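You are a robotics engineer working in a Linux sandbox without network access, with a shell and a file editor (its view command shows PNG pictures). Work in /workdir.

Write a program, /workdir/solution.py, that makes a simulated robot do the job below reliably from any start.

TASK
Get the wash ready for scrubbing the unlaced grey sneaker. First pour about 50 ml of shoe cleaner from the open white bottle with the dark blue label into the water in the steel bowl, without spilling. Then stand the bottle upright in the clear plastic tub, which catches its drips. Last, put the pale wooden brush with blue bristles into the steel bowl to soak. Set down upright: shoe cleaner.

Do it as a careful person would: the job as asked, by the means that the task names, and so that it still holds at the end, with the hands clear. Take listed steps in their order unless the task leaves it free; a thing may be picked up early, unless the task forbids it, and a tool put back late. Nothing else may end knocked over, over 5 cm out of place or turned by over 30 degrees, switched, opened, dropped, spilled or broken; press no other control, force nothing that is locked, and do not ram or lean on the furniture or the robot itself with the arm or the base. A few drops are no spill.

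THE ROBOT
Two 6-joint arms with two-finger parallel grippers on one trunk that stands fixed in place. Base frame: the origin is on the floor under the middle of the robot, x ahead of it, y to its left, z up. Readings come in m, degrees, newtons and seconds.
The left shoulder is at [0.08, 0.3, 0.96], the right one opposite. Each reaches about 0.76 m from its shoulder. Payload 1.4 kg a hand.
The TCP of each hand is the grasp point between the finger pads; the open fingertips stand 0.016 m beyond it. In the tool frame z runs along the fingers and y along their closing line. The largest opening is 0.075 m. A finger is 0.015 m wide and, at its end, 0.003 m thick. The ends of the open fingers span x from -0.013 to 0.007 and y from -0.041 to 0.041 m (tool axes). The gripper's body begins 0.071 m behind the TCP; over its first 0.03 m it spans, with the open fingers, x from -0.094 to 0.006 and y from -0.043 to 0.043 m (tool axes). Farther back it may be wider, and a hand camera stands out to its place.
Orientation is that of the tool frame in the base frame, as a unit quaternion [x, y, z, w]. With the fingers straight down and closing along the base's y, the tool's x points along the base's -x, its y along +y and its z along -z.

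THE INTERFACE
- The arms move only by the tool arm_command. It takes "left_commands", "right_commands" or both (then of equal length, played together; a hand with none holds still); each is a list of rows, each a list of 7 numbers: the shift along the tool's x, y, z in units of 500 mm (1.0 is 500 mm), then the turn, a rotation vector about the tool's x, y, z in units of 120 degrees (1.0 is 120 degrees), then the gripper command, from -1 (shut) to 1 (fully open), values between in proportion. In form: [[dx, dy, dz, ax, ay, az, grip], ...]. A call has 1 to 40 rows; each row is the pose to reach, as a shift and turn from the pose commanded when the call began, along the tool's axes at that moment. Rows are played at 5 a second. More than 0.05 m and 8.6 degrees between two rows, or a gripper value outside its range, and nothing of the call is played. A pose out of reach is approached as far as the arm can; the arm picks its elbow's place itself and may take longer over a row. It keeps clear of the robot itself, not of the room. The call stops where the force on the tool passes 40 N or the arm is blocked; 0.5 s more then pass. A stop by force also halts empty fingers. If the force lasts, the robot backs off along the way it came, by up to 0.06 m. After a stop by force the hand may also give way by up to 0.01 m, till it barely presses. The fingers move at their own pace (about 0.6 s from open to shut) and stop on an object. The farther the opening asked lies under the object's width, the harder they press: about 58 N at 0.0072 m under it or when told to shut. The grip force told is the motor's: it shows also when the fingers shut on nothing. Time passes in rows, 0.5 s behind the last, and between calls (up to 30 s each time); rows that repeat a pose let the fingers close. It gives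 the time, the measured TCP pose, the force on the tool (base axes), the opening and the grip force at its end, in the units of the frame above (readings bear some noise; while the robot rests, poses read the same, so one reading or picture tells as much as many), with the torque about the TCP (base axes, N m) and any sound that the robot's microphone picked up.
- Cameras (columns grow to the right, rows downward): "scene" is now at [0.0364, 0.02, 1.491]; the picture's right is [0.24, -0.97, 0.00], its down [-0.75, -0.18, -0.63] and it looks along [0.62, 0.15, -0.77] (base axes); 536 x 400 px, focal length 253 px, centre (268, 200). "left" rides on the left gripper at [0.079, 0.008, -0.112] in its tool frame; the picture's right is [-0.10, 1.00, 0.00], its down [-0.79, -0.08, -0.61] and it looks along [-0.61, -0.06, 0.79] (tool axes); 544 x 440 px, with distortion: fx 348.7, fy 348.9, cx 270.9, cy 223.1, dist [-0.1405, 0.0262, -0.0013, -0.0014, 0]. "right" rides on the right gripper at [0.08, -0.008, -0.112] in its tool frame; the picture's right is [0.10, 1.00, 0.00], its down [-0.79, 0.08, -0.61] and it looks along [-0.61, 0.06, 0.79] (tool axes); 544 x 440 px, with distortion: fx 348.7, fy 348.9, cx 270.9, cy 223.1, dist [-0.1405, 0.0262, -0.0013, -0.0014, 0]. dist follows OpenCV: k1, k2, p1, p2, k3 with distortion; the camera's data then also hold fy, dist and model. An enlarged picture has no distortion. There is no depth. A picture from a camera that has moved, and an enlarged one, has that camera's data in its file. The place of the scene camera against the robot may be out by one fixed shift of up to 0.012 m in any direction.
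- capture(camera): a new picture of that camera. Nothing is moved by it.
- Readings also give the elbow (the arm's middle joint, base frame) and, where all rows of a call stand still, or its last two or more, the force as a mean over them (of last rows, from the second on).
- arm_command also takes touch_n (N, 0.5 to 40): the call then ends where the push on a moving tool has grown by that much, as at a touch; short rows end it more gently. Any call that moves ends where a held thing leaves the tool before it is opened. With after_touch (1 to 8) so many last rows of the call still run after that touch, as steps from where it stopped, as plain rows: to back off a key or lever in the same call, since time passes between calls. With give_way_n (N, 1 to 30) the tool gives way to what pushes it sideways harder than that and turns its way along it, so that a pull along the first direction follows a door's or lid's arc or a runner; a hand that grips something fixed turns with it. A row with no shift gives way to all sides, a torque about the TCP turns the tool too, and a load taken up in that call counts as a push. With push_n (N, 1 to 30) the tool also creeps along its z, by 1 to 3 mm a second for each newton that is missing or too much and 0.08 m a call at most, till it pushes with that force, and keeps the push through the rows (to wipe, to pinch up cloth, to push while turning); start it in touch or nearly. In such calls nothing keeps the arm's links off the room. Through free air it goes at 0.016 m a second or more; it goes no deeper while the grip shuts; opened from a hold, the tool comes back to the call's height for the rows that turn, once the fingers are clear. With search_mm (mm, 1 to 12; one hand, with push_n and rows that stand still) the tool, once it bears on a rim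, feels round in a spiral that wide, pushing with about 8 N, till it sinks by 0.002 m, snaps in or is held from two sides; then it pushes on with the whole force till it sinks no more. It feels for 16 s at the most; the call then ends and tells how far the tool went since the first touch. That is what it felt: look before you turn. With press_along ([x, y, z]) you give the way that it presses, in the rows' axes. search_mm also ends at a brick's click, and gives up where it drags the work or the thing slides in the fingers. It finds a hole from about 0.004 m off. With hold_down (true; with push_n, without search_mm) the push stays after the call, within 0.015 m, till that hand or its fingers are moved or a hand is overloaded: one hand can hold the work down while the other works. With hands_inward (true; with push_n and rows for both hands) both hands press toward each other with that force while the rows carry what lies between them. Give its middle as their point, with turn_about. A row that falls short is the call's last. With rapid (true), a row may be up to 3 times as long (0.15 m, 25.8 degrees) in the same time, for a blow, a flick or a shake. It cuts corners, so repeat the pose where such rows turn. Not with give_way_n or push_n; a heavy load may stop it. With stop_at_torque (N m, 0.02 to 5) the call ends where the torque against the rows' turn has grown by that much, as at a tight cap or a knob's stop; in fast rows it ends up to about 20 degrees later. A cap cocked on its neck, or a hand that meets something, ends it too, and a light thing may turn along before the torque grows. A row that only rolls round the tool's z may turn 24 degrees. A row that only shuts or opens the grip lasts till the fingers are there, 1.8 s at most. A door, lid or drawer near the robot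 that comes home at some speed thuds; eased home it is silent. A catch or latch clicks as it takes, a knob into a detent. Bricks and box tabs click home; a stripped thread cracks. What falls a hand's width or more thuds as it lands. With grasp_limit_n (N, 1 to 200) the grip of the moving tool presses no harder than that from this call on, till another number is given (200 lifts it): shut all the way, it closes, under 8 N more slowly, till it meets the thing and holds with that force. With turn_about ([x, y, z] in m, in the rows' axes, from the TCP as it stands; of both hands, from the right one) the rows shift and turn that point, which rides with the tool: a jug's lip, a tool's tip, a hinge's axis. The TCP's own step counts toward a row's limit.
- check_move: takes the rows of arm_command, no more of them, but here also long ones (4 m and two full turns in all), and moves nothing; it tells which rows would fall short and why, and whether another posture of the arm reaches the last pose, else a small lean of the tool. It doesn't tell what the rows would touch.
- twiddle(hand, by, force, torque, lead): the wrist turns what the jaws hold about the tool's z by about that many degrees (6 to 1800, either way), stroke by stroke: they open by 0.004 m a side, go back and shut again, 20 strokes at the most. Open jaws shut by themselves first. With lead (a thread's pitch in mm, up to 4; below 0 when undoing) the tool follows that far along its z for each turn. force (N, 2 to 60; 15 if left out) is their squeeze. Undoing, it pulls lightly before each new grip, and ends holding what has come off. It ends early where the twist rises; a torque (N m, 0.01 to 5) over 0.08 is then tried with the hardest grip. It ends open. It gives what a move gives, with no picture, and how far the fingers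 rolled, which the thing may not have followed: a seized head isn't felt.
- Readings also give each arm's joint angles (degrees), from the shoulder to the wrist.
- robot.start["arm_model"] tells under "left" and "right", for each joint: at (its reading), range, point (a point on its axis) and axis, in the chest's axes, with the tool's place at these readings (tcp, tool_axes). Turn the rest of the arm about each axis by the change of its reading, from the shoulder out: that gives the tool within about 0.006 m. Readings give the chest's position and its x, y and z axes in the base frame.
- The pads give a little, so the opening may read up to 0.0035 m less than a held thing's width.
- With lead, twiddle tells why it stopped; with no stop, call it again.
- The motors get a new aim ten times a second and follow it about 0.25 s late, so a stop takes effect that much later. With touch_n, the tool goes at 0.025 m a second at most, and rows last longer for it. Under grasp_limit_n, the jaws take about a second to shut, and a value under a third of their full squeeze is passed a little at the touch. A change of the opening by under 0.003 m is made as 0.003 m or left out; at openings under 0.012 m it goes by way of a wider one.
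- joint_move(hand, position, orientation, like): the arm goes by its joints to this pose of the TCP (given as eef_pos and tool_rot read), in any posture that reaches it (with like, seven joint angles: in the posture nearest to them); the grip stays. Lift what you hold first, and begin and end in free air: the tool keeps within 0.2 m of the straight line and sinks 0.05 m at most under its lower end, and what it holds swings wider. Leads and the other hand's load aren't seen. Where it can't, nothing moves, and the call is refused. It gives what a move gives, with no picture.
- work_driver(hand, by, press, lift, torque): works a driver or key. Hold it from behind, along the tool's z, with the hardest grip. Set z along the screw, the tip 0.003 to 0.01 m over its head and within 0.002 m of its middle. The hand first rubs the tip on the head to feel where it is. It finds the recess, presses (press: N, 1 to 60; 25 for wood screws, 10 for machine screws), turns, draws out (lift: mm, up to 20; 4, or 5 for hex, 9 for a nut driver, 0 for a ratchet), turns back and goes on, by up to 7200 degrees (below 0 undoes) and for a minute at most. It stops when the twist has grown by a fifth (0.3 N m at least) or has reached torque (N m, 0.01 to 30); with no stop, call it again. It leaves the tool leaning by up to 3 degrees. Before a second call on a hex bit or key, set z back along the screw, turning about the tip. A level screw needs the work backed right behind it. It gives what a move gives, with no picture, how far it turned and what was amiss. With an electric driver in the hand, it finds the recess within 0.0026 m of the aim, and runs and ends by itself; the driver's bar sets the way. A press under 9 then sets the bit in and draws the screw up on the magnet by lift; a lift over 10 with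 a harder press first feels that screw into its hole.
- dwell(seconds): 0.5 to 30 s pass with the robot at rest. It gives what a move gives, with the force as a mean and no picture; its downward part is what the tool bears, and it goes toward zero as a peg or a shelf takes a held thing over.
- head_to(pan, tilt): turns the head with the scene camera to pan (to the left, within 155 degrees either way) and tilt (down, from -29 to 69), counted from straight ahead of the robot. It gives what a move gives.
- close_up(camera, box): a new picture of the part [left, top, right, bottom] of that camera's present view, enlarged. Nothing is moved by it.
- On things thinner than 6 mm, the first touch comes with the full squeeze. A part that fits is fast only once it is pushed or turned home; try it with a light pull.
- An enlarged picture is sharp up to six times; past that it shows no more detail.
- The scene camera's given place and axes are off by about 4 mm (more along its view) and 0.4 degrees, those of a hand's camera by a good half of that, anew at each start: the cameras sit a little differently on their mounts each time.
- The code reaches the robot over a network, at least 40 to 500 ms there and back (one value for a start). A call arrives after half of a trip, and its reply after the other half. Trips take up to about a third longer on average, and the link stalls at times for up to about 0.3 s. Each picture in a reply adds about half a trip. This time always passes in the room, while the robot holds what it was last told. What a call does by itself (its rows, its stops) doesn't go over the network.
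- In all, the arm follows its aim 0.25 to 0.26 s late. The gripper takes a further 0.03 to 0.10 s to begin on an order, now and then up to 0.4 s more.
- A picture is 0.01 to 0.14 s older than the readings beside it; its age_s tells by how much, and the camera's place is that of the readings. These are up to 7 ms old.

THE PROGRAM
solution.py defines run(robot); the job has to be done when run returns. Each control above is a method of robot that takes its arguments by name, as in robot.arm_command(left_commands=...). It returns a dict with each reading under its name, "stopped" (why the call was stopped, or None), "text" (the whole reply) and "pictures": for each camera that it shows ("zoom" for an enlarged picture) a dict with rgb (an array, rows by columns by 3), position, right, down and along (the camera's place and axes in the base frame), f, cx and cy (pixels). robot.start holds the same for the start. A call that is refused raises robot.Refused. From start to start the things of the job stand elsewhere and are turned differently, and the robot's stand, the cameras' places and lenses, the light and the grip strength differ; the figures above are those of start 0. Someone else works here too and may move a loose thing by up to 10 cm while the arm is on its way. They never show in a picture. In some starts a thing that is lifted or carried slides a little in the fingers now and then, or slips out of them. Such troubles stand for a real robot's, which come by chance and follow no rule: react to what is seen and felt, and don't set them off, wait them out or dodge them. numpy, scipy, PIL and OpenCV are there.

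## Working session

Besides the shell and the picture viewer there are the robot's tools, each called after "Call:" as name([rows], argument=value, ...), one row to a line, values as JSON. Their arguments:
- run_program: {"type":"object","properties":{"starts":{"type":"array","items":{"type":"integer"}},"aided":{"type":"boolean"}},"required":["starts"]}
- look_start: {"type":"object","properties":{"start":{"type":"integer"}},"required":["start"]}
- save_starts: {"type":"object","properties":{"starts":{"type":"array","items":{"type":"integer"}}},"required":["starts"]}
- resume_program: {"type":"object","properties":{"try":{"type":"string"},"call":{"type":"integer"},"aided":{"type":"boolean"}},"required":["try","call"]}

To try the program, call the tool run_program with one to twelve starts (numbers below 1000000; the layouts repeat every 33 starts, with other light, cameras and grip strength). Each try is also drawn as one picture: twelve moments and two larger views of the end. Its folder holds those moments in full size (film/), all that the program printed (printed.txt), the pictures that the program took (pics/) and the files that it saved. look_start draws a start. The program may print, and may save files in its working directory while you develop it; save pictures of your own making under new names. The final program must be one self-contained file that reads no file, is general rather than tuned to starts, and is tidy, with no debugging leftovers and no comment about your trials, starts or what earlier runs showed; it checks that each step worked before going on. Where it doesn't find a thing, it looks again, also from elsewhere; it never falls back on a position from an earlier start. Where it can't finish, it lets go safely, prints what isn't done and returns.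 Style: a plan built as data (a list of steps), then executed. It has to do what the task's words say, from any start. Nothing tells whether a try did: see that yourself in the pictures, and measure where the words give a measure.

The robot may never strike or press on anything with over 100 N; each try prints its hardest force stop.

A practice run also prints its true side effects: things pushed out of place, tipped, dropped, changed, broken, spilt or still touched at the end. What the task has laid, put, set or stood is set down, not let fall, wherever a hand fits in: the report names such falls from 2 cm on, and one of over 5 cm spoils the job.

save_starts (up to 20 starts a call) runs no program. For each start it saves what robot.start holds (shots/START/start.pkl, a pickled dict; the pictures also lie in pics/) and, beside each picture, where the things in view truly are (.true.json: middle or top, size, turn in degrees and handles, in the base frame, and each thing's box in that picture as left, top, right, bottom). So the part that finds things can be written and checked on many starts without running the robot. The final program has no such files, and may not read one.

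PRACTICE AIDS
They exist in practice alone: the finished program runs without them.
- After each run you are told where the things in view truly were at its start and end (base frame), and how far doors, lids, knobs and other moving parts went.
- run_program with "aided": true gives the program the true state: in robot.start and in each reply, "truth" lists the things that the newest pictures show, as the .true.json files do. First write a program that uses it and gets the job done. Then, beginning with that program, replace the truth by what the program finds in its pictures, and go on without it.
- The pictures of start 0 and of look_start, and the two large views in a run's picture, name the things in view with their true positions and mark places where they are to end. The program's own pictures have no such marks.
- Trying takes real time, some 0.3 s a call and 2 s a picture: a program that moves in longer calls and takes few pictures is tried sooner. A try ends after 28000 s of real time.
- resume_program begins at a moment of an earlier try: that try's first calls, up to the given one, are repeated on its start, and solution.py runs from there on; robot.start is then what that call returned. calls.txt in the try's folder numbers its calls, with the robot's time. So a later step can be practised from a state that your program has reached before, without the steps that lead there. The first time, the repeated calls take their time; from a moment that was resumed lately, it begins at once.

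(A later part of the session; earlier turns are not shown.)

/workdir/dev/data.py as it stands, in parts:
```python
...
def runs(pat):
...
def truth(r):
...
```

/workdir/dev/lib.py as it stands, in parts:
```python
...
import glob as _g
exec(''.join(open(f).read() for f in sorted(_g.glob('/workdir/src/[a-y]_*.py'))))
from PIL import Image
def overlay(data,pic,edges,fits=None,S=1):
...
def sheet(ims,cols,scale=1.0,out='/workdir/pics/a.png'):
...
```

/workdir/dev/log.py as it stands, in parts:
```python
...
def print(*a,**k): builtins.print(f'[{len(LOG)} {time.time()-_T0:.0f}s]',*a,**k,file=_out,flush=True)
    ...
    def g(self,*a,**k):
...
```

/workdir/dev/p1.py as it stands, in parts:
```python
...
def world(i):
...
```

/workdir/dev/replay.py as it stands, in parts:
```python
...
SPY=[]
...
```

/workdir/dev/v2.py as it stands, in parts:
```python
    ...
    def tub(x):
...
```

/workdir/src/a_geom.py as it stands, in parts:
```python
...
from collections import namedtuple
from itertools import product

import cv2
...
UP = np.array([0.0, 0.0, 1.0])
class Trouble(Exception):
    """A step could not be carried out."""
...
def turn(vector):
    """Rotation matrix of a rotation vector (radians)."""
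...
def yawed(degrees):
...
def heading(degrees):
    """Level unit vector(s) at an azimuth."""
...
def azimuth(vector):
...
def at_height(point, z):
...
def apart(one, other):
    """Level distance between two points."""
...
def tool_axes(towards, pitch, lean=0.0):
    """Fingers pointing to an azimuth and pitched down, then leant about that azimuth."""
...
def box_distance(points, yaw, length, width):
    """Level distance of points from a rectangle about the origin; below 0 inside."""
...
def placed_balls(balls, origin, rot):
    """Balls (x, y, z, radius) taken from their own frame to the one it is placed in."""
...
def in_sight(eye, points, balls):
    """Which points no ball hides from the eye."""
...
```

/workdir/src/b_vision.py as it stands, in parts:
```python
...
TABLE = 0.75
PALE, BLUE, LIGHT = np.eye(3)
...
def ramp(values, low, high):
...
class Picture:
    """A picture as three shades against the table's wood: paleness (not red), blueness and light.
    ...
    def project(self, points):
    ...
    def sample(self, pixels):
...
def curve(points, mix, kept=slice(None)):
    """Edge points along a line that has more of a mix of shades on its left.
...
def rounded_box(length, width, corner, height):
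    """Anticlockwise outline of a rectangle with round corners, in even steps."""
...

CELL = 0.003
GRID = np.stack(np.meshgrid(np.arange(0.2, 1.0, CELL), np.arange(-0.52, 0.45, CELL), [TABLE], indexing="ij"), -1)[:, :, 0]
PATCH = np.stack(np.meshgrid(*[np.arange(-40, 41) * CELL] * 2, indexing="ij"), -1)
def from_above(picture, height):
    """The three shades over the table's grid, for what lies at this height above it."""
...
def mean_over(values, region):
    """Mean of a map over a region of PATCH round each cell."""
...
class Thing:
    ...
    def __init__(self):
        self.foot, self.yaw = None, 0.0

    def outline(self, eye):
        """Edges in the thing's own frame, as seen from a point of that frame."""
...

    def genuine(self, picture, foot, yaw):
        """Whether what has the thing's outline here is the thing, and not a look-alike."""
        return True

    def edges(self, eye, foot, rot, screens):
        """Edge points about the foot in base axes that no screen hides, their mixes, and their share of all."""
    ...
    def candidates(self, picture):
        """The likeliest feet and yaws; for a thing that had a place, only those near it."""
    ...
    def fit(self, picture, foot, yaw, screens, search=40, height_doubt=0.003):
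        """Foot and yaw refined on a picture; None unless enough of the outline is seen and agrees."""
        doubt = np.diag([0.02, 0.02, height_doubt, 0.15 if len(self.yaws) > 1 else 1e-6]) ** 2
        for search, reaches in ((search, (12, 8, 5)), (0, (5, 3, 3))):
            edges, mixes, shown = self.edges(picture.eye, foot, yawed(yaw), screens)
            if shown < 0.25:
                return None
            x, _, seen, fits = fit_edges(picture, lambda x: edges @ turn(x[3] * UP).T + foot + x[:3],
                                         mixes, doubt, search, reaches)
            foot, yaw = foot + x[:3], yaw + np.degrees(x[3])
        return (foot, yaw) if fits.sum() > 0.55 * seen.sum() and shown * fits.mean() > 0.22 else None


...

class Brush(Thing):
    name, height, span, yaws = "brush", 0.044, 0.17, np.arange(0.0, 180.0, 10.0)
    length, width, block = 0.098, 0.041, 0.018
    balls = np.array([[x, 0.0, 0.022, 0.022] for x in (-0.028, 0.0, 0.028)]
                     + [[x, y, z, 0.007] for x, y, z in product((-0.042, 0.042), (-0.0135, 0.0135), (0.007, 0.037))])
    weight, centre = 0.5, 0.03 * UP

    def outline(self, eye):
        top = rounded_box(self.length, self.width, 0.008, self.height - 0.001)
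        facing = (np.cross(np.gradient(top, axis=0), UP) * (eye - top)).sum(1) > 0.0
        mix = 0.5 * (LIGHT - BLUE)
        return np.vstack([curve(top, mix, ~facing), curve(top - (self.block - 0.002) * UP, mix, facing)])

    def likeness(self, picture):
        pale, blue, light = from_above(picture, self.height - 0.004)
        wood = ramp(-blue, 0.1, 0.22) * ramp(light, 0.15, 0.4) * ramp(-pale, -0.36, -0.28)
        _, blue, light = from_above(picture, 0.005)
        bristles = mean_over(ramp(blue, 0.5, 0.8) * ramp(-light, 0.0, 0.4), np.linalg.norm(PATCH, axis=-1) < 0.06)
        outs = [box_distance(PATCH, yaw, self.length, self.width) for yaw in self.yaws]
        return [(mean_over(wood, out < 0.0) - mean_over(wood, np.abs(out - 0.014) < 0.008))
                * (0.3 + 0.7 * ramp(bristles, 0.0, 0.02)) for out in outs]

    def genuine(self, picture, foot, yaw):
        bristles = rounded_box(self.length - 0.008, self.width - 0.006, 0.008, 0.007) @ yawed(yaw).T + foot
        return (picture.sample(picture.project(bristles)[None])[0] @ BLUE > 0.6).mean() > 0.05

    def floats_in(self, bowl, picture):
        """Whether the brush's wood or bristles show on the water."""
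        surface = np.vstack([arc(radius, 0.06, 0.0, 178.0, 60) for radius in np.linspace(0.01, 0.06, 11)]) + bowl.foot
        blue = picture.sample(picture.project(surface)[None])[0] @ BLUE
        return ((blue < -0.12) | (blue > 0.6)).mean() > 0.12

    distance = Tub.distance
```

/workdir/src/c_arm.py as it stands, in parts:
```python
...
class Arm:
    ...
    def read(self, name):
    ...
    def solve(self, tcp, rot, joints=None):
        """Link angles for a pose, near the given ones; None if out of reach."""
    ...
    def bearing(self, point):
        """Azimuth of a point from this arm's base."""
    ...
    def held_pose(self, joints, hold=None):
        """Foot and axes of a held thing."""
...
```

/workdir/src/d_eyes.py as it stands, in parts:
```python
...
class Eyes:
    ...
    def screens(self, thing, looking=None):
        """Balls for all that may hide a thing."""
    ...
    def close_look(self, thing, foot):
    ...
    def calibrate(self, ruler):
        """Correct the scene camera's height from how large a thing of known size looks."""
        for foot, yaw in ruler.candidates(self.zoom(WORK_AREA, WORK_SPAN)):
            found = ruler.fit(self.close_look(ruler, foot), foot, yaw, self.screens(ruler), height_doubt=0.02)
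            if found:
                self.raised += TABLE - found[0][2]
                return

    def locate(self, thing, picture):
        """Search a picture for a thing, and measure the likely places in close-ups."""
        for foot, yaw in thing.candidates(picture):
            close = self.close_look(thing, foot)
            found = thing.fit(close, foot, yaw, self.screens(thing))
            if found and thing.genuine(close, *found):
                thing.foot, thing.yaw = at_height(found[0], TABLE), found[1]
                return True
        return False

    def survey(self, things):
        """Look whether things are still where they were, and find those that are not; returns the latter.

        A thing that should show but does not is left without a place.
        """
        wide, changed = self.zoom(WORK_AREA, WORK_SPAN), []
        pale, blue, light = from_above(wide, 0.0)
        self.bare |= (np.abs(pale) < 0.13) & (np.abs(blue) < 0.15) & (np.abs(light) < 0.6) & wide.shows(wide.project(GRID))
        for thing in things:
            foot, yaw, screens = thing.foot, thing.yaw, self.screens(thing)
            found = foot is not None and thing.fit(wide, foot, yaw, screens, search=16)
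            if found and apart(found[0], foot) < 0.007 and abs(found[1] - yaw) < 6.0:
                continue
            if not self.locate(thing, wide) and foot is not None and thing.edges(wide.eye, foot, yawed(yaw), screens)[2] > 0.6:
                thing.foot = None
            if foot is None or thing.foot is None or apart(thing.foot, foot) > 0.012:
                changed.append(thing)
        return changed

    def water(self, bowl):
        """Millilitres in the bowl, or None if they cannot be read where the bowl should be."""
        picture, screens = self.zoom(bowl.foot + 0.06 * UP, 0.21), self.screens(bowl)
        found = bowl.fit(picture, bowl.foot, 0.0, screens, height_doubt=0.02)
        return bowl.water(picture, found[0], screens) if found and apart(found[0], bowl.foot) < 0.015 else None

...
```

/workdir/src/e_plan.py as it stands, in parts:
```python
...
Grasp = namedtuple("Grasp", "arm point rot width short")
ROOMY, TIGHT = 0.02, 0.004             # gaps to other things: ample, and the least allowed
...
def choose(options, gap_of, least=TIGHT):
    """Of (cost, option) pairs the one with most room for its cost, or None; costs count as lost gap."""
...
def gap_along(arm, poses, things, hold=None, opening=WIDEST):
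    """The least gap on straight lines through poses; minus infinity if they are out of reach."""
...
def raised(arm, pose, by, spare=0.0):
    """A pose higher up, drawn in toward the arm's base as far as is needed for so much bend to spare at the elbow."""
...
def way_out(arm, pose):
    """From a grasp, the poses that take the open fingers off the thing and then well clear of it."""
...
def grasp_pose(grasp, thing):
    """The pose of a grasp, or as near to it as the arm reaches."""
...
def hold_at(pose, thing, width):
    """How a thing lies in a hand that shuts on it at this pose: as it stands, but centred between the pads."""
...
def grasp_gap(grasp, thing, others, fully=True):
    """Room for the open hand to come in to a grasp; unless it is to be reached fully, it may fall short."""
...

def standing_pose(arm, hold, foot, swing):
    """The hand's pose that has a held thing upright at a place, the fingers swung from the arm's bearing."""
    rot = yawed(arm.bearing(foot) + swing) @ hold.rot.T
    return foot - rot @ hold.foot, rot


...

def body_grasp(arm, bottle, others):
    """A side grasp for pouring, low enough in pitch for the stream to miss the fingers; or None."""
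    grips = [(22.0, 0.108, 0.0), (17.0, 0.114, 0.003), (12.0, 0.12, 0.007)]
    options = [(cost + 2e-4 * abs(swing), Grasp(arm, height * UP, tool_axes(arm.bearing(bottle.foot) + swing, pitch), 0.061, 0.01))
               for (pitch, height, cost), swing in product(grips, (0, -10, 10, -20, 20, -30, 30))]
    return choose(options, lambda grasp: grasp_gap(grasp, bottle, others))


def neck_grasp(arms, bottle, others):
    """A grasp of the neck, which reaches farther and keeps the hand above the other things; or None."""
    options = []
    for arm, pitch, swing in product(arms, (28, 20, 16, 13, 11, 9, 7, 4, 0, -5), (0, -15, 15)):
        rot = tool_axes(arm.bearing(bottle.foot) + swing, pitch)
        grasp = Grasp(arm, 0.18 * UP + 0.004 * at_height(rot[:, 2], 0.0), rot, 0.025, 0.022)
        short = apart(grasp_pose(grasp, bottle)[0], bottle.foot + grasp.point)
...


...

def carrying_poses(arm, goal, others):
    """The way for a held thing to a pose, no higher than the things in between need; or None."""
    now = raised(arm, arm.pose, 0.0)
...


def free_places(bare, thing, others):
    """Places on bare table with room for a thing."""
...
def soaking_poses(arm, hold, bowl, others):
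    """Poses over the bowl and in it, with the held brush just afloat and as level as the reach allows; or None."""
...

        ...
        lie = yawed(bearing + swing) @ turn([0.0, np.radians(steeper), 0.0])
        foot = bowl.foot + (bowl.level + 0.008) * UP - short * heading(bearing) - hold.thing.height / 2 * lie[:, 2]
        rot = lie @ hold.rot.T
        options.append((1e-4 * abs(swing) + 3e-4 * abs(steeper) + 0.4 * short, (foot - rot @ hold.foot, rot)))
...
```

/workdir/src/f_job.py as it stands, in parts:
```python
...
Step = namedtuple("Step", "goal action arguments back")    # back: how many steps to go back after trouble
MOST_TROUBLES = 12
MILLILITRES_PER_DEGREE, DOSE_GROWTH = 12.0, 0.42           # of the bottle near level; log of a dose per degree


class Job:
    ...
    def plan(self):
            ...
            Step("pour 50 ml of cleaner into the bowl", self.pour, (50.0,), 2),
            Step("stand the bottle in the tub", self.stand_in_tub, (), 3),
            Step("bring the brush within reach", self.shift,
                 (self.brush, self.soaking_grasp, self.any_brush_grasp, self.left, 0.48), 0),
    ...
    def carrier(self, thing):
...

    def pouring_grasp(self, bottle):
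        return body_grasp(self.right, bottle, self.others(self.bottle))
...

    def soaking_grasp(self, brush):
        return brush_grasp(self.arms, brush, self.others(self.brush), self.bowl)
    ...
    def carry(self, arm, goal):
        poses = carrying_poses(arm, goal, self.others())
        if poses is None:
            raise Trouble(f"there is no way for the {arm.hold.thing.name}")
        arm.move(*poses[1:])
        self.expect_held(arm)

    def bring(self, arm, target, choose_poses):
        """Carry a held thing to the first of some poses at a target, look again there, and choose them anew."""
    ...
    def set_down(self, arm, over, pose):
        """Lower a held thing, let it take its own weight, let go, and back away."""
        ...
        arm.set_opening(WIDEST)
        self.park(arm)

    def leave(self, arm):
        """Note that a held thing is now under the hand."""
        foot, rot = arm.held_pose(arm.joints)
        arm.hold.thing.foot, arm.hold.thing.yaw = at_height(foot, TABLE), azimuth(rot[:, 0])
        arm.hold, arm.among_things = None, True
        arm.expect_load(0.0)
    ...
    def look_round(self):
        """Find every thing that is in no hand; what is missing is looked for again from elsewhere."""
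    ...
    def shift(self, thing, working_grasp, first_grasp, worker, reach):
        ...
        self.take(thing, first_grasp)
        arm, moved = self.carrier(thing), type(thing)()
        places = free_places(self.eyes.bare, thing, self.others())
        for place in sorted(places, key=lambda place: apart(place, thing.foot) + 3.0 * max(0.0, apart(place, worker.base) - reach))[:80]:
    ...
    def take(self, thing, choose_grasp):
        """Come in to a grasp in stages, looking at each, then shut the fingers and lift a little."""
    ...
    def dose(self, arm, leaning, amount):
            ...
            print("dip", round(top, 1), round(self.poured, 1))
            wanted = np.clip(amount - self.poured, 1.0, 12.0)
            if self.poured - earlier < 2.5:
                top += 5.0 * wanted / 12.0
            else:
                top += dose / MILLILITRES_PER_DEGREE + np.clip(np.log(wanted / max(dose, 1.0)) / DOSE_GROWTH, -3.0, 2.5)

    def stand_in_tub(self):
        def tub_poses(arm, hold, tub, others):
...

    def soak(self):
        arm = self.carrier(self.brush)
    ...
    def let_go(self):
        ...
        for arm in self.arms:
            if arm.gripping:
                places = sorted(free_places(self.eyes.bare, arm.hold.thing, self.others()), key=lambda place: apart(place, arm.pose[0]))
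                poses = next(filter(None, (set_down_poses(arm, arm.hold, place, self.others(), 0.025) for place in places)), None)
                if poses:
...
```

View /workdir/pics/a.png

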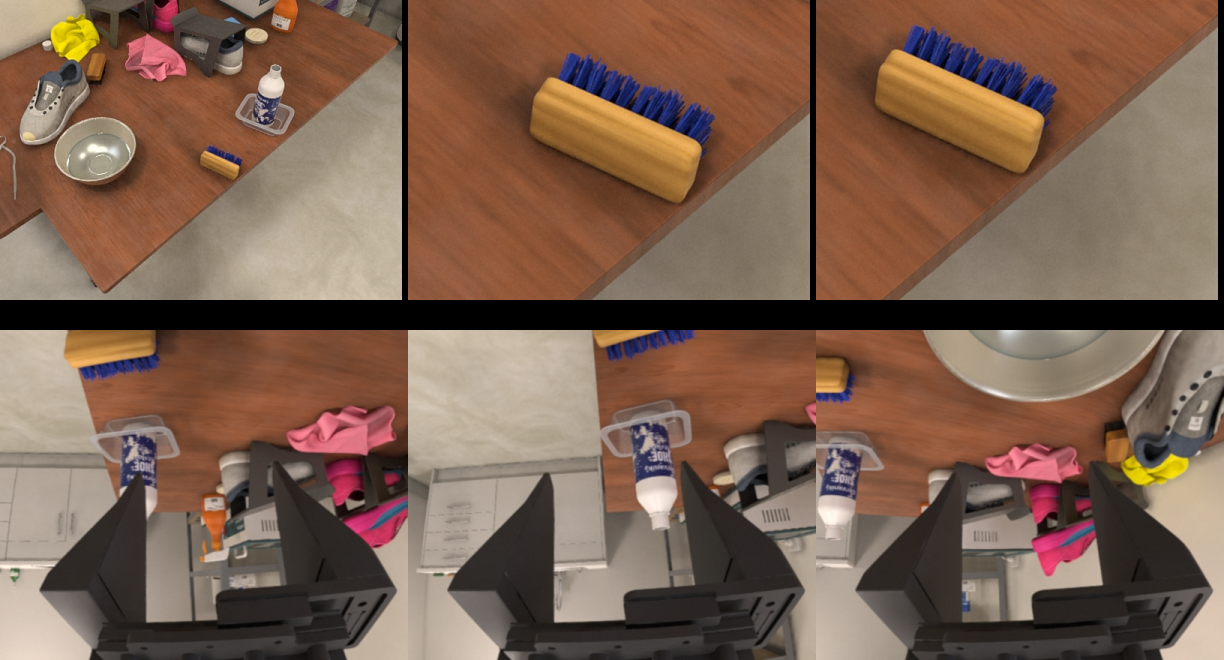

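```bash
cd /workdir/dev; cat > p3.py <<'EOF'
from p1 import *
for i in range(33):
    L,R,th=world(i); B,W,T,C=[th[k] for k in('bottle','bowl','tub','brush')]
    rel=(T.yaw-R.bearing(T.foot)+90)%180-90
    ok=[]
    for p in range(12,50,2):
        B.foot=np.array([0.65,-0.3,TABLE]); g=Grasp(R,0.108*UP,tool_axes(0,p),0.061,0.01)
        h=hold_at((B.foot+g.point,g.rot),B,0.061)
        if R.solve(*[a+b for a,b in zip(standing_pose(R,h,T.foot,0),(0.063*UP,0))]) is not None: ok.append(p)
    print(i,f'tub R{apart(T.foot,R.base):.3f} L{apart(T.foot,L.base):.3f} rel yaw {rel:.0f} max pitch {max(ok)}  bowl R{apart(W.foot,R.base):.3f} L{apart(W.foot,L.base):.3f} brush R{apart(C.foot,R.base):.3f} L{apart(C.foot,L.base):.3f} yawL {(C.yaw-L.bearing(C.foot)+90)%180-90:.0f}')
EOF
python p3.py; cat v3.py; ls ../shots | wc -l
```

```text
0 tub R0.662 L0.801 rel yaw 9 max pitch 40  bowl R0.685 L0.534 brush R0.558 L0.590 yawL 8
1 tub R0.673 L0.820 rel yaw 52 max pitch 36  bowl R0.708 L0.526 brush R0.565 L0.525 yawL -12
2 tub R0.604 L0.789 rel yaw 59 max pitch 48  bowl R0.676 L0.466 brush R0.485 L0.517 yawL -60
3 tub R0.560 L0.794 rel yaw -12 max pitch 48  bowl R0.630 L0.440 brush R0.410 L0.443 yawL 72
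4 tub R0.643 L0.780 rel yaw -32 max pitch 44  bowl R0.668 L0.532 brush R0.461 L0.514 yawL -25
5 tub R0.567 L0.706 rel yaw 40 max pitch 48  bowl R0.674 L0.467 brush R0.451 L0.475 yawL 34
6 tub R0.661 L0.824 rel yaw 54 max pitch 40  bowl R0.709 L0.486 brush R0.547 L0.634 yawL -55
7 tub R0.602 L0.765 rel yaw 81 max pitch 48  bowl R0.637 L0.546 brush R0.464 L0.506 yawL -53
8 tub R0.605 L0.725 rel yaw -25 max pitch 48  bowl R0.669 L0.475 brush R0.508 L0.439 yawL -40
9 tub R0.606 L0.726 rel yaw -26 max pitch 48  bowl R0.671 L0.397 brush R0.564 L0.556 yawL 62
10 tub R0.648 L0.732 rel yaw 13 max pitch 42  bowl R0.664 L0.461 brush R0.486 L0.481 yawL 24
11 tub R0.636 L0.793 rel yaw 43 max pitch 46  bowl R0.619 L0.432 brush R0.466 L0.531 yawL -16
12 tub R0.675 L0.848 rel yaw -56 max pitch 36  bowl R0.622 L0.499 brush R0.440 L0.605 yawL 78
13 tub R0.690 L0.684 rel yaw 74 max pitch 32  bowl R0.667 L0.423 brush R0.473 L0.605 yawL -14
14 tub R0.652 L0.713 rel yaw 40 max pitch 42  bowl R0.696 L0.484 brush R0.489 L0.490 yawL 24
15 tub R0.674 L0.721 rel yaw -77 max pitch 36  bowl R0.677 L0.487 brush R0.508 L0.540 yawL -12
16 tub R0.487 L0.648 rel yaw 44 max pitch 48  bowl R0.610 L0.441 brush R0.412 L0.417 yawL 46
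17 tub R0.604 L0.815 rel yaw -31 max pitch 48  bowl R0.666 L0.450 brush R0.450 L0.495 yawL -32
18 tub R0.656 L0.769 rel yaw -42 max pitch 40  bowl R0.660 L0.464 brush R0.624 L0.591 yawL -3
19 tub R0.582 L0.772 rel yaw -81 max pitch 48  bowl R0.660 L0.507 brush R0.492 L0.492 yawL 68
20 tub R0.651 L0.844 rel yaw 44 max pitch 42  bowl R0.605 L0.475 brush R0.524 L0.628 yawL 42
21 tub R0.561 L0.702 rel yaw -80 max pitch 48  bowl R0.636 L0.396 brush R0.402 L0.438 yawL 69
22 tub R0.698 L0.749 rel yaw 24 max pitch 30  bowl R0.611 L0.459 brush R0.429 L0.555 yawL -10
23 tub R0.554 L0.663 rel yaw 50 max pitch 48  bowl R0.678 L0.419 brush R0.459 L0.458 yawL -89
24 tub R0.592 L0.644 rel yaw 13 max pitch 48  bowl R0.674 L0.442 brush R0.443 L0.468 yawL 24
25 tub R0.570 L0.711 rel yaw 28 max pitch 48  bowl R0.667 L0.477 brush R0.491 L0.518 yawL -42
26 tub R0.710 L0.886 rel yaw 42 max pitch 26  bowl R0.727 L0.526 brush R0.593 L0.603 yawL 89
27 tub R0.589 L0.725 rel yaw 18 max pitch 48  bowl R0.678 L0.433 brush R0.607 L0.588 yawL -28
28 tub R0.680 L0.766 rel yaw -49 max pitch 34  bowl R0.632 L0.514 brush R0.457 L0.504 yawL 38
29 tub R0.585 L0.756 rel yaw 80 max pitch 48  bowl R0.668 L0.454 brush R0.479 L0.447 yawL 25
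30 tub R0.647 L0.898 rel yaw -1 max pitch 42  bowl R0.619 L0.474 brush R0.544 L0.646 yawL 75
31 tub R0.691 L0.861 rel yaw -15 max pitch 32  bowl R0.664 L0.553 brush R0.551 L0.686 yawL -35
32 tub R0.685 L0.844 rel yaw 19 max pitch 34  bowl R0.673 L0.437 brush R0.472 L0.582 yawL 46
from lib import *
class FakeRobot: pass
def mkarm(s,rd,side):
    r=FakeRobot(); r.start=s; l=Link(r); l.readings=rd; return Arm(l,side)
def camfit(arm,pic,things,doubt,search=60):
    x0=np.zeros(6); read_tcp,read_rot=arm.chain(arm.motors)[:2]
    for srch in (search,0):
        j=arm.joints+x0; tcp,rot=arm.chain(j)[:2]; eye=tcp+rot@read_rot.T@(pic.eye-read_tcp)
        E=[t.edges(eye,t.foot,turn(np.radians(t.yaw)*UP)) for t in things]
        pts=np.vstack([e+t.foot for (e,m),t in zip(E,things)]); mixes=np.vstack([m for e,m in E]); own=np.concatenate([[k]*len(m) for k,(e,m) in enumerate(E)])
        def placed(x):
            tcp,rot=arm.chain(j+x)[:2]; return (pts-tcp)@rot@read_rot.T+read_tcp
        x,C,seen,fits=fit_edges(pic,placed,mixes,doubt,srch,(16,12,8,5,3) if srch else (5,3)); x0=x0+x
    return x0,C,seen,fits,own,placed(x)
def truethings(T):
    out=[]
    for k,C in dict(bottle=Bottle,bowl=Bowl,tub=Tub,brush=Brush).items():
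        t=C(); t.foot=at_height(T[k]['centre'],TABLE); t.yaw=T[k]['yaw']; out.append(t)
    return out
if __name__=='__main__':
  LINK_GIVE[:]=[0,0.002,0.002,0.005,0,0]
  ims=[]; rows=[]
  for i,s,L in runs('0[01][90]*'):
    T=truth(L[3][3])
    for n,c,a,r,rd in L:
        if c=='capture' and a['camera']!='scene':
            side=a['camera']; arm=mkarm(s,rd,side); d=r['pictures'][side]; pic=Picture(d); T.update(truth(r))
            x,C,seen,fits,own,P=camfit(arm,pic,truethings(T),np.eye(6)*np.radians(1.5)**2)
            tcp,rot=arm.chain(arm.motors)[:2]; t2,r2=arm.chain(arm.joints+x)[:2]
            pitch=np.degrees(np.arcsin(-rot[2,2]))
            if pitch>30: print(i,n,side,f'p{pitch:.0f}',[f'{fits[own==k].sum()}/{seen[own==k].sum()}' for k in range(4)],'dq',np.degrees(arm.joints+x-arm.motors).round(1),'sd',np.degrees(np.sqrt(np.diag(C))).round(1),'dp',((t2-tcp)*1e3).round(0),'tq',arm.torques(arm.motors)[0][1:4].round(1))
            if i in(0,3) and len(ims)<12: ims.append(overlay(d,pic,P,fits))
  sheet(ims,4,0.72)
40
```

```bash
cd /workdir; cp -r src src_019; cat > /tmp/ed.py <<'EOF'
def sub(path, old, new):
    s=open(path).read(); assert s.count(old)==1,(path,s.count(old),old[:60]); open(path,'w').write(s.replace(old,new))
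def between(path, a, b, new):
    s=open(path).read(); assert s.count(a)==1,(path,s.count(a),a); i=s.index(a); j=len(s) if b is None else s.index(b,i+1); open(path,'w').write(s[:i]+new+s[j:])
A,B,C,D,E,F=['/workdir/src/'+n for n in('a_geom.py','b_vision.py','c_arm.py','d_eyes.py','e_plan.py','f_job.py')]
EOF
cat > /tmp/e1.py <<'EOF'
exec(open('/tmp/ed.py').read())
sub(B,'''        self.foot, self.yaw = None, 0.0
''','''        self.foot, self.yaw = None, 0.0
        self.measured = False    # in a close-up, since a hand last had it
''')
sub(B,'''    def genuine(self, picture, foot, yaw):
        """Whether what has the thing's outline here is the thing, and not a look-alike."""
        return True

''','')
sub(B,'''        return (foot, yaw) if fits.sum() > 0.55 * seen.sum() and shown * fits.mean() > 0.22 else None
''','''        share = fits.sum() / max(seen.sum(), 1)
        return Place(foot, yaw, share) if share > 0.55 and shown * fits.mean() > 0.22 else None

    def identify(self, picture, foot, yaw, screens):
        """The thing's place if it is what a close-up shows about here, else None."""
        return self.fit(picture, foot, yaw, screens)
''')
sub(B,'''        """Foot and yaw refined on a picture; None unless''','''        """A place refined on a picture; None unless''')
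sub(B,'''CELL = 0.003
''','''Place = namedtuple("Place", "foot yaw share")    # share: how much of the outline in view agrees
CELL = 0.003
''')
between(B,'class Brush(Thing):','    def floats_in','''class Brush(Thing):
    name, height, span, yaws = "brush", 0.044, 0.17, np.arange(0.0, 180.0, 10.0)
    length, width = 0.098, 0.041
    balls = np.array([[x, 0.0, 0.022, 0.022] for x in (-0.028, 0.0, 0.028)]
                     + [[x, y, z, 0.007] for x, y, z in product((-0.042, 0.042), (-0.0135, 0.0135), (0.007, 0.037))])
    weight, centre = 0.5, 0.03 * UP
    roll = 0.0    # degrees about its length, from standing on its bristles

    # its two parts as balls about its middle
    block = np.array([[x, y, 0.013, 0.009] for x, y in product(np.linspace(-0.04, 0.04, 9), (-0.012, 0.0, 0.012))])
    bristles = np.array([[x, y, z, 0.008] for x, y, z in product(np.linspace(-0.036, 0.036, 9), (-0.009, 0.0, 0.009),
                                                                 (-0.014, -0.004))])

    def lie(self):
        """The brush's middle over its foot, and its axes."""
        return (self.width if self.roll % 180.0 else self.height) / 2 * UP, turn([np.radians(self.roll), 0.0, 0.0])

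    def outline(self, eye):
        middle, rot = self.lie()
        eye, wood = (eye - middle) @ rot, 0.5 * (LIGHT - BLUE)
        back, belly = (rounded_box(self.length, self.width, 0.008, height) for height in (0.021, 0.005))
        facing = (np.cross(np.gradient(back, axis=0), UP) * (eye - back)).sum(1) > 0.0
        parts = [curve(back, wood, ~facing) if eye[2] > 0.021 else curve(back, -wood, facing), curve(belly, wood, facing)]
        if eye[2] < 0.005:
            parts.append(curve(belly, -wood, ~facing & in_sight(eye, belly, self.bristles)))
        if self.roll:
            for i in np.flatnonzero(facing != np.roll(facing, 1)):
                parts.append(curve(np.linspace(back[i], belly[i], 6), wood if facing[i] else -wood))
        edges = np.vstack(parts)
        edges[:, :2] = edges[:, :2] @ rot.T + middle
        return edges

    def likeness(self, picture):
        pale, blue, light = np.moveaxis([from_above(picture, height) for height in (0.01, 0.036)], 1, 0)
        wood = ramp(-blue, 0.1, 0.22) * ramp(light, 0.15, 0.4) * ramp(-pale, -0.36, -0.28)
        bristles = ramp(blue, 0.5, 0.8) * ramp(-light, 0.0, 0.4)
        near = np.linalg.norm(PATCH, axis=-1) < 0.06
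        both = ramp(np.minimum(mean_over(wood.mean(0), near), mean_over(bristles.mean(0), near)), 0.0, 0.02)
        body = (wood + bristles).min(0)
        outs = [box_distance(PATCH, yaw, self.length, self.width) for yaw in self.yaws]
        return [(mean_over(body, out < 0.0) - mean_over(body, np.abs(out - 0.014) < 0.008)) * (0.2 + 0.8 * both)
                for out in outs]

    def blue_share(self, picture, place):
        """How much of the bristles that should show is blue."""
        middle, rot = self.lie()
        block, bristles = (placed_balls(balls, place.foot + middle, yawed(place.yaw) @ rot)
                           for balls in (self.block, self.bristles * [1.15, 1.6, 1.3, 1.0]))
        shown = bristles[in_sight(picture.eye, bristles[:, :3], block), :3]
        return (picture.sample(picture.project(shown)[None])[0] @ BLUE > 0.5).mean() if len(shown) else 0.0

    def identify(self, picture, foot, yaw, screens):
        """Of the ways that the brush can lie, keep the one that agrees best in outline and bristles."""
        kept, best, best_score = self.roll, None, 0.0
        for self.roll in (0.0, 90.0, -90.0, 180.0):
            place = self.fit(picture, foot, yaw, screens)
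            blue = self.blue_share(picture, place) if place else 0.0
            if blue > 0.15 and place.share + blue > best_score:
                kept, best, best_score = self.roll, place, place.share + blue
        self.roll = kept
        return best

''')
sub(D,'self.raised += TABLE - found[0][2]','self.raised += TABLE - found.foot[2]')
sub(D,'''            close = self.close_look(thing, foot)
            found = thing.fit(close, foot, yaw, self.screens(thing))
            if found and thing.genuine(close, *found):
                thing.foot, thing.yaw = at_height(found[0], TABLE), found[1]
''','''            found = thing.identify(self.close_look(thing, foot), foot, yaw, self.screens(thing))
            if found:
                thing.foot, thing.yaw, thing.measured = at_height(found.foot, TABLE), found.yaw, True
''')
sub(D,'''            found = foot is not None and thing.fit(wide, foot, yaw, screens, search=16)
            if found and apart(found[0], foot) < 0.007 and abs(found[1] - yaw) < 6.0:''','''            found = foot is not None and thing.measured and thing.fit(wide, foot, yaw, screens, search=16)
            if found and apart(found.foot, foot) < 0.007 and abs(found.yaw - yaw) < 6.0:''')
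sub(D,'return bowl.water(picture, found[0], screens) if found and apart(found[0], bowl.foot)','return bowl.water(picture, found.foot, screens) if found and apart(found.foot, bowl.foot)')

between(E,'def standing_pose','def body_grasp','''def standing_pose(arm, hold, foot, swing, tip=0.0):
    """The hand's pose that has a held thing at a place, the fingers swung from the arm's bearing.

    The thing is upright, or tipped by some degrees toward the arm, which then reaches farther.
    """
    rot = yawed(arm.bearing(foot) + swing) @ turn([0.0, -np.radians(tip), 0.0]) @ hold.rot.T
    return foot + 0.03 * np.radians(tip) * UP - rot @ hold.foot, rot


def set_down_poses(arm, hold, foot, others, over, tips=(0,)):
    """Poses so high over a place and on it, for standing a held thing there and backing away; or None."""
    def gap(pose):
        if arm.solve(pose[0] + over * UP, pose[1]) is None:
            return -np.inf
        return min(gap_along(arm, [pose, raised(arm, pose, over)], others, hold),
                   gap_along(arm, [pose, *way_out(arm, pose)], others))

    pose = choose([(2e-4 * abs(swing) + 0.002 * tip, standing_pose(arm, hold, foot, swing, tip))
                   for swing, tip in product((0, -10, 10, -20, 20, -35, 35), tips)], gap)
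    return pose and [raised(arm, pose, over), pose]


def tub_poses(arm, hold, tub, others):
    """Poses over the tub and in it, for standing the held bottle there; or None."""
    others = [thing for thing in others if thing is not tub]
    return set_down_poses(arm, hold, tub.foot + 0.003 * UP, others, over=0.06, tips=(0, 2, 4, 6))


''')
between(E,'def neck_grasp','def carrying_poses','''def neck_grasp(arms, bottle, others, tub=None):
    """A grasp of the neck, which reaches farther and keeps the hand above the other things; or None.

    Given a tub, it is one from which that hand can stand the bottle there.
    """
    def gap(grasp):
        hold = hold_at(grasp_pose(grasp, bottle), bottle, grasp.width)
        suits = tub is None or tub_poses(grasp.arm, hold, tub, others)
        return grasp_gap(grasp, bottle, others, fully=False) if suits else -np.inf

    options = []
    for arm, pitch, swing in product(arms, (28, 20, 16, 13, 11, 9, 7, 4, 0, -5), (0, -15, 15)):
        rot = tool_axes(arm.bearing(bottle.foot) + swing, pitch)
        grasp = Grasp(arm, 0.18 * UP + 0.004 * at_height(rot[:, 2], 0.0), rot, 0.025, 0.022)
        short = apart(grasp_pose(grasp, bottle)[0], bottle.foot + grasp.point)
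        options.append((2e-4 * (28 - pitch + abs(swing)) + 0.8 * short + 60.0 * short ** 2, grasp))
    return choose(options, gap)


def brush_grasp(arms, brush, others, bowl=None):
    """A grasp across the brush's block; given a bowl, one from which that hand has room to lay it in. Or None."""
    def gap(grasp):
        room = grasp_gap(grasp, brush, others)
        if bowl is None or room < TIGHT:
            return room
        poses = soaking_poses(grasp.arm, hold_at(grasp_pose(grasp, brush), brush, grasp.width), bowl, others)
        room_in_bowl = gap_along(grasp.arm, poses, others) if poses else 0.0
        return min(room, room_in_bowl) if room_in_bowl > 3 * TIGHT else -np.inf

    options, point = [], (0.028 if brush.roll else 0.036) * UP
    for arm, end, pitch, lean, skew in product(arms, (0, 180), range(90, 30, -10), (0, -10, 10, -20, 20), (0, -12, 12)):
        rot = tool_axes(brush.yaw + end + skew, pitch, lean)
        cost = 5e-5 * abs(pitch - 70) + 3e-4 * abs(lean) + 4e-4 * abs(skew) + 0.025 * apart(arm.base, (bowl or brush).foot)
        options.append((cost, Grasp(arm, point, rot, brush.width, 0.015)))
    return choose(options, gap)


''')
sub(E,'''        foot = bowl.foot + (bowl.level + 0.008) * UP - short * heading(bearing) - hold.thing.height / 2 * lie[:, 2]
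''','''        middle = bowl.foot + (bowl.level + 0.008 + 0.03 * abs(lie[2, 0])) * UP - short * heading(bearing)
        foot = middle - hold.thing.height / 2 * lie[:, 2]
''')

sub(F,'''MILLILITRES_PER_DEGREE, DOSE_GROWTH = 12.0, 0.42           # of the bottle near level; log of a dose per degree
''','''EMPTYING = 16.0    # ml that leave the bottle for each degree that its tilt of first flow grows
FLOW = 6.0         # ml that one dip pours for each degree beyond that tilt
''')
sub(F,'''            wanted = np.clip(amount - self.poured, 1.0, 12.0)
            if self.poured - earlier < 2.5:
                top += 5.0 * wanted / 12.0
            else:
                top += dose / MILLILITRES_PER_DEGREE + np.clip(np.log(wanted / max(dose, 1.0)) / DOSE_GROWTH, -3.0, 2.5)
''','''            missing = amount - self.poured
            wanted = missing / max(1.0, np.ceil(missing / 14.0))
            if self.poured - earlier < 2.5:
                top += min(4.0, missing / FLOW)
            else:
                top += dose / EMPTYING + (wanted - dose) / FLOW
''')
sub(F,'''            Step("stand the bottle in the tub", self.stand_in_tub, (), 3),
''','''            Step("hold the bottle so that it reaches the tub", self.grip_for_tub, (), 0),
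            Step("stand the bottle in the tub", self.stand_in_tub, (), 1),
''')
between(F,'    def stand_in_tub','    def soak(','''    def grip_for_tub(self):
        if not self.in_tub():
            self.take(self.bottle, self.standing_grasp)

    def stand_in_tub(self):
        arm = self.carrier(self.bottle)
        if arm:
            self.set_down(arm, *self.bring(arm, self.tub, tub_poses))
            self.look_round()
        if not self.in_tub():
            raise Trouble("the bottle does not stand in the tub")

''')
sub(F,'''    def soaking_grasp(self, brush):''','''    def standing_grasp(self, bottle):
        return neck_grasp(self.arms, bottle, self.others(self.bottle), self.tub)

    def soaking_grasp(self, brush):''')
sub(F,'''    def pouring_grasp(self, bottle):''','''    def in_tub(self):
        out = box_distance(self.bottle.foot - self.tub.foot, self.tub.yaw, self.tub.length, self.tub.width)
        return not self.carrier(self.bottle) and out < -0.035

    def pouring_grasp(self, bottle):''')
sub(F,'''            if poses is None:
                raise Trouble(f"the hand cannot reach the {target.name}")
''','''            if poses is None:
                self.put_aside(arm)
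                raise Trouble(f"the hand cannot reach the {target.name} with that grip")
''')
sub(F,'''    def leave(self, arm):
        """Note that a held thing is now under the hand."""
        foot, rot = arm.held_pose(arm.joints)
        arm.hold.thing.foot, arm.hold.thing.yaw = at_height(foot, TABLE), azimuth(rot[:, 0])
''','''    def put_aside(self, arm):
        """Stand a held thing on the nearest free place."""
        thing, (foot, _) = arm.hold.thing, arm.held_pose(arm.joints)
        for place in sorted(free_places(self.eyes.bare, thing, self.others()), key=lambda place: apart(place, foot)):
            poses = set_down_poses(arm, arm.hold, place, self.others(), over=0.025)
            if poses:
                self.carry(arm, poses[0])
                self.set_down(arm, *poses)
                return
        raise Trouble(f"there is no free place for the {thing.name}")

    def leave(self, arm):
        """Note that a held thing is now under the hand."""
        thing, (foot, rot) = arm.hold.thing, arm.held_pose(arm.joints)
        thing.foot, thing.yaw, thing.measured = at_height(foot, TABLE), azimuth(rot[:, 0]), False
''')
between(F,'''            if arm.gripping:
                places''','''            else:
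                self.park''','''            if arm.gripping:
                self.put_aside(arm)
''')
sub(F,'''        arm, moved = self.carrier(thing), type(thing)()
''','''        arm, moved = self.carrier(thing), copy(thing)
''')
sub(A,'from itertools import product\n','from copy import copy\nfrom itertools import product\n')
EOF
python /tmp/e1.py; cat dev/v2.py; ls shots/0 shots/0/pics
```

```text
from lib import *
def genfit(p,make,x0,sig,reaches=(10,5,3)):
    x0=np.array(x0,float); e0=make(x0)
    x,C,seen,fits=fit_edges(p,lambda x: make(x0+x)[:,:2],e0[:,2],np.diag(sig)**2,reaches)
    return x0+x,fits
def put(e,x,y,yaw=0,z=0):
    e=e.copy(); e[:,:2]=e[:,:2]@turn(np.radians(yaw)*UP).T+[x,y,TABLE+z]; return e
res={k:[] for k in('bowl','tub','brush','bottle')}; ims=[]
for i,s,L in runs('0[01][90]*'):
    T=truth(L[3][3]); wide=Picture(L[4][3]['pictures']['zoom']); D={k:L[5+j][3]['pictures']['zoom'] for j,k in enumerate(('bottle','bowl','tub','brush'))}
    b=Bowl(); f,y,_=b.fit(Picture(D['bowl']),*next(b.candidates(wide)))
    x,fits=genfit(Picture(D['bowl']),lambda x: put(b.outline(0),x[0],x[1],0,x[2]),[*f[:2],0],[.02,.02,.02]); raised=-x[2]
    res['bowl'].append([raised*1e3,fits.mean(),*(x[:2]-T['bowl']['centre'][:2])*1e3]); off=x[:2]-T['bowl']['centre'][:2]
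    P={k:Picture(d,raised) for k,d in D.items()}
    def tub(x):
        mix=0.7*PALE+0.3*LIGHT
        return put(np.vstack([curve(rounded_box(x[3],x[4],x[5],0.041),mix),curve(rounded_box(x[6],x[7],x[8],0.041),-mix)]),x[0],x[1],x[2])
    f,y,_=Tub().fit(P['tub'],*next(Tub().candidates(wide)))
    x,fits=genfit(P['tub'],tub,[*f[:2],y,.141,.111,.022,.121,.091,.012],[.01,.01,5]+[.004]*6); res['tub'].append([*(x[:2]-T['tub']['centre'][:2]-off)*1e3,*x[3:]*1e3,fits.mean()])
    f,y,_=Brush().fit(P['brush'],*next(Brush().candidates(wide)))
    res['brush'].append([*(f[:2]-T['brush']['centre'][:2]-off)*1e3,_])
    f,y,_=Bottle().fit(P['bottle'],*next(Bottle().candidates(wide)))
    def bot(x):
        b=Bottle(); b.label=(x[2],x[3]); b.radius=x[4]; b.profile=Bottle.profile.copy(); b.profile[:2,1]=x[4]; b.profile[2:,1]=x[5:8]; b.neck_radius=x[8]
        e=b.outline(P['bottle'].eye-f); tw=azimuth(P['bottle'].eye-f)
        e=np.vstack([e,curve(arc(x[8],0.188,tw+180,80,14),0.7*PALE+0.3*LIGHT)])
        return put(e,x[0],x[1])
    x,fits=genfit(P['bottle'],bot,[*f[:2],.016,.115,.031,.029,.024,.0175,.0125],[.01,.01]+[.003]*7); res['bottle'].append([*(x[:2]-T['bottle']['centre'][:2]-off)*1e3,*x[2:]*1e3,fits.mean()])
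    if i in (0,12,27): ims.append(overlay(D['bottle'],P['bottle'],bot(x),fits,2)[:,330:760])
for k,v in res.items(): print(k); print(np.array(v).round(1)) if k in('bowl','bottle') else 0; print(' med',np.median(v,0).round(2),'sd',np.std(v,0).round(2))
sheet(ims,3,0.9)
shots/0:
pics
start.pkl

shots/0/pics:
000_left.json
000_left.png
000_left.true.json
000_right.json
000_right.png
000_right.true.json
000_scene.json
000_scene.png
000_scene.true.json
```

```bash
cd /workdir/dev; cat > b1.py <<'EOF'
from lib import *
import time
def show(tag,wide,close,T,raised):
    b=Brush(); W=Picture(wide,raised*UP); Cc=Picture(close,raised*UP); cs=list(b.candidates(W)); f,y=cs[0]
    s=f'{tag} true tilt {T.get("tilt")} cand err {((f-T["centre"])[:2]*1e3).round(0)} yaw {(y-T["yaw"]+90)%180-90:.0f} |'
    for roll in(0,90,-90,180):
        b.roll=roll; p=b.fit(Cc,f,y,np.zeros((0,4)))
        s+=f' {roll}: '+('-' if p is None else f'{p.share:.2f}+{b.blue_share(Cc,p):.2f} {((p.foot-T["centre"])[:2]*1e3).round(0)} {(p.yaw-T["yaw"]+90)%180-90:.0f}')
    print(s)
if __name__=='__main__':
  for pat in('013*','015*','019*'):
    for i,s,L in runs(pat):
        Z=[e for e in L[:14] if e[1]=='close_up']; T=truth(Z[2][3])['brush']
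        show(f'{pat}{i}',Z[2][3]['pictures']['zoom'],Z[-1][3]['pictures']['zoom'],T,Z[-1][5]['raised'])
        if pat=='019*' and i==6: show('lying',L[134][3]['pictures']['zoom'],L[135][3]['pictures']['zoom'],truth(L[134][3])['brush'],L[135][5]['raised'])
  for i,s,L in runs('010*'):
        show(f'010 {i}',L[4][3]['pictures']['zoom'],L[8][3]['pictures']['zoom'],truth(L[3][3])['brush'],0)
EOF
python b1.py
```

```text
013*0 true tilt 0 cand err [ 5. 15.] yaw 6 | 0: 0.96+0.31 [ 6. 12.] 0 90: - -90: - 180: -
013*1 true tilt 0 cand err [-5. -2.] yaw 2 | 0: 0.91+0.50 [-12.  -0.] -0 90: - -90: - 180: -
013*4 true tilt 0 cand err [  3. -12.] yaw 7 | 0: 0.86+0.50 [ -1. -10.] 0 90: - -90: - 180: -
013*5 true tilt 0 cand err [7. 2.] yaw 8 | 0: 0.94+0.33 [10.  1.] 1 90: - -90: - 180: -
013*6 true tilt 0 cand err [3. 7.] yaw 3 | 0: 0.93+1.00 [-0.  8.] 0 90: - -90: - 180: -
013*7 true tilt 0 cand err [12.  3.] yaw 4 | 0: 0.94+0.50 [8. 3.] -0 90: - -90: - 180: -
013*8 true tilt 0 cand err [7. 8.] yaw 4 | 0: 0.91+0.50 [4. 7.] -0 90: - -90: - 180: -
013*9 true tilt 0 cand err [9. 7.] yaw 0 | 0: 0.89+0.71 [7. 9.] 0 90: - -90: - 180: -
013*12 true tilt 0 cand err [-7. -1.] yaw -1 | 0: 0.86+0.45 [-11.  -1.] -0 90: - -90: - 180: -
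013*14 true tilt 0 cand err [-7. -3.] yaw 4 | 0: 0.91+0.50 [-4. -4.] 1 90: - -90: - 180: -
013*20 true tilt 0 cand err [10. -6.] yaw -2 | 0: 0.93+0.22 [13. -4.] -0 90: - -90: - 180: -
013*31 true tilt 0 cand err [12.  0.] yaw 5 | 0: 0.87+0.90 [8. 3.] -0 90: - -90: - 180: -
015*1 true tilt 0 cand err [-5. -2.] yaw 2 | 0: 0.91+0.50 [-12.  -0.] -0 90: - -90: - 180: -
015*4 true tilt 0 cand err [  3. -12.] yaw 7 | 0: 0.91+0.50 [ -2. -10.] 0 90: - -90: - 180: -
015*20 true tilt 0 cand err [10. -6.] yaw -2 | 0: 0.89+0.22 [13. -4.] -0 90: - -90: - 180: -
019*1 true tilt 0 cand err [-5. -2.] yaw 2 | 0: 0.97+0.50 [-12.  -0.] -0 90: - -90: - 180: -
019*4 true tilt 0 cand err [  3. -12.] yaw 7 | 0: 0.90+0.50 [ -2. -10.] 0 90: - -90: - 180: -
019*6 true tilt 0 cand err [3. 7.] yaw 3 | 0: 0.89+1.00 [-0.  7.] 0 90: - -90: - 180: -
lying true tilt 85 cand err [2. 7.] yaw -3 | 0: - 90: - -90: - 180: -
019*9 true tilt 0 cand err [6. 7.] yaw 0 | 0: 0.91+0.71 [7. 9.] 0 90: - -90: - 180: -
019*12 true tilt 0 cand err [-7. -1.] yaw -1 | 0: 0.89+0.45 [-11.  -1.] -0 90: - -90: - 180: -
019*26 true tilt 0 cand err [-5. 15.] yaw 2 | 0: 0.89+0.90 [-10.  11.] 1 90: - -90: - 180: -
019*27 true tilt 0 cand err [-1. -8.] yaw -3 | 0: 0.87+0.80 [-5. -7.] -0 90: - -90: 0.57+0.00 [18.  5.] -0 180: -
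019*31 true tilt 0 cand err [12.  0.] yaw 5 | 0: 0.83+0.90 [9. 3.] -0 90: - -90: - 180: -
010 1 true tilt 0 cand err [-5. -2.] yaw 2 | 0: 0.91+0.50 [-11.  -0.] -0 90: - -90: - 180: -
010 3 true tilt 0 cand err [5. 4.] yaw -5 | 0: 0.90+0.25 [4. 5.] 0 90: - -90: - 180: -
010 7 true tilt 0 cand err [15.  3.] yaw 4 | 0: 0.91+0.50 [9. 3.] -0 90: - -90: - 180: -
010 9 true tilt 0 cand err [18. 10.] yaw 0 | 0: 0.94+0.71 [9. 9.] 0 90: - -90: - 180: -
010 12 true tilt 0 cand err [-7. -1.] yaw -1 | 0: 0.91+0.45 [-11.  -1.] -0 90: - -90: - 180: -
010 13 true tilt 0 cand err [15.  9.] yaw -2 | 0: 0.90+0.50 [9. 9.] -0 90: - -90: - 180: -
010 16 true tilt 0 cand err [10. -6.] yaw 1 | 0: 0.93+0.67 [ 6. -5.] -0 90: - -90: - 180: -
010 18 true tilt 0 cand err [0. 5.] yaw 0 | 0: 0.91+0.86 [-4.  3.] 0 90: - -90: - 180: -
010 22 true tilt 0 cand err [17.  7.] yaw 7 | 0: 0.93+0.52 [14.  3.] 0 90: - -90: - 180: -
010 26 true tilt 0 cand err [ 4. 15.] yaw 2 | 0: 0.80+0.55 [-5. 11.] 0 90: - -90: 0.65+0.00 [24.  1.] 0 180: -
010 27 true tilt 0 cand err [  2. -11.] yaw -3 | 0: 0.94+0.85 [-4. -7.] -0 90: - -90: 0.65+0.00 [20.  4.] -1 180: -
010 31 true tilt 0 cand err [15.  0.] yaw 5 | 0: 0.89+0.90 [9. 3.] -0 90: - -90: - 180: -
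```

```bash
cd /workdir/dev; cat > b2.py <<'EOF'
from replay import *
_,s,L=next(runs('019_start6')); raised=L[135][5]['raised']
W=Picture(L[134][3]['pictures']['zoom'],raised*UP); d=L[135][3]['pictures']['zoom']; Cc=Picture(d,raised*UP)
b=Brush(); f,y=next(b.candidates(W)); ims=[]
for roll in(90,-90):
    b.roll=roll; SPY.clear(); print(b.fit(Cc,f,y,np.zeros((0,4))))
    ims.append(overlay(d,Cc,SPY[0][1])); ims.append(overlay(d,Cc,SPY[-1][2],SPY[-1][3].fits)); print(SPY[-1][3].fits.mean())
sheet(ims,2,1)
EOF
python b2.py
```

```text
None
0.4673913043478261
None
0.4878048780487805
```

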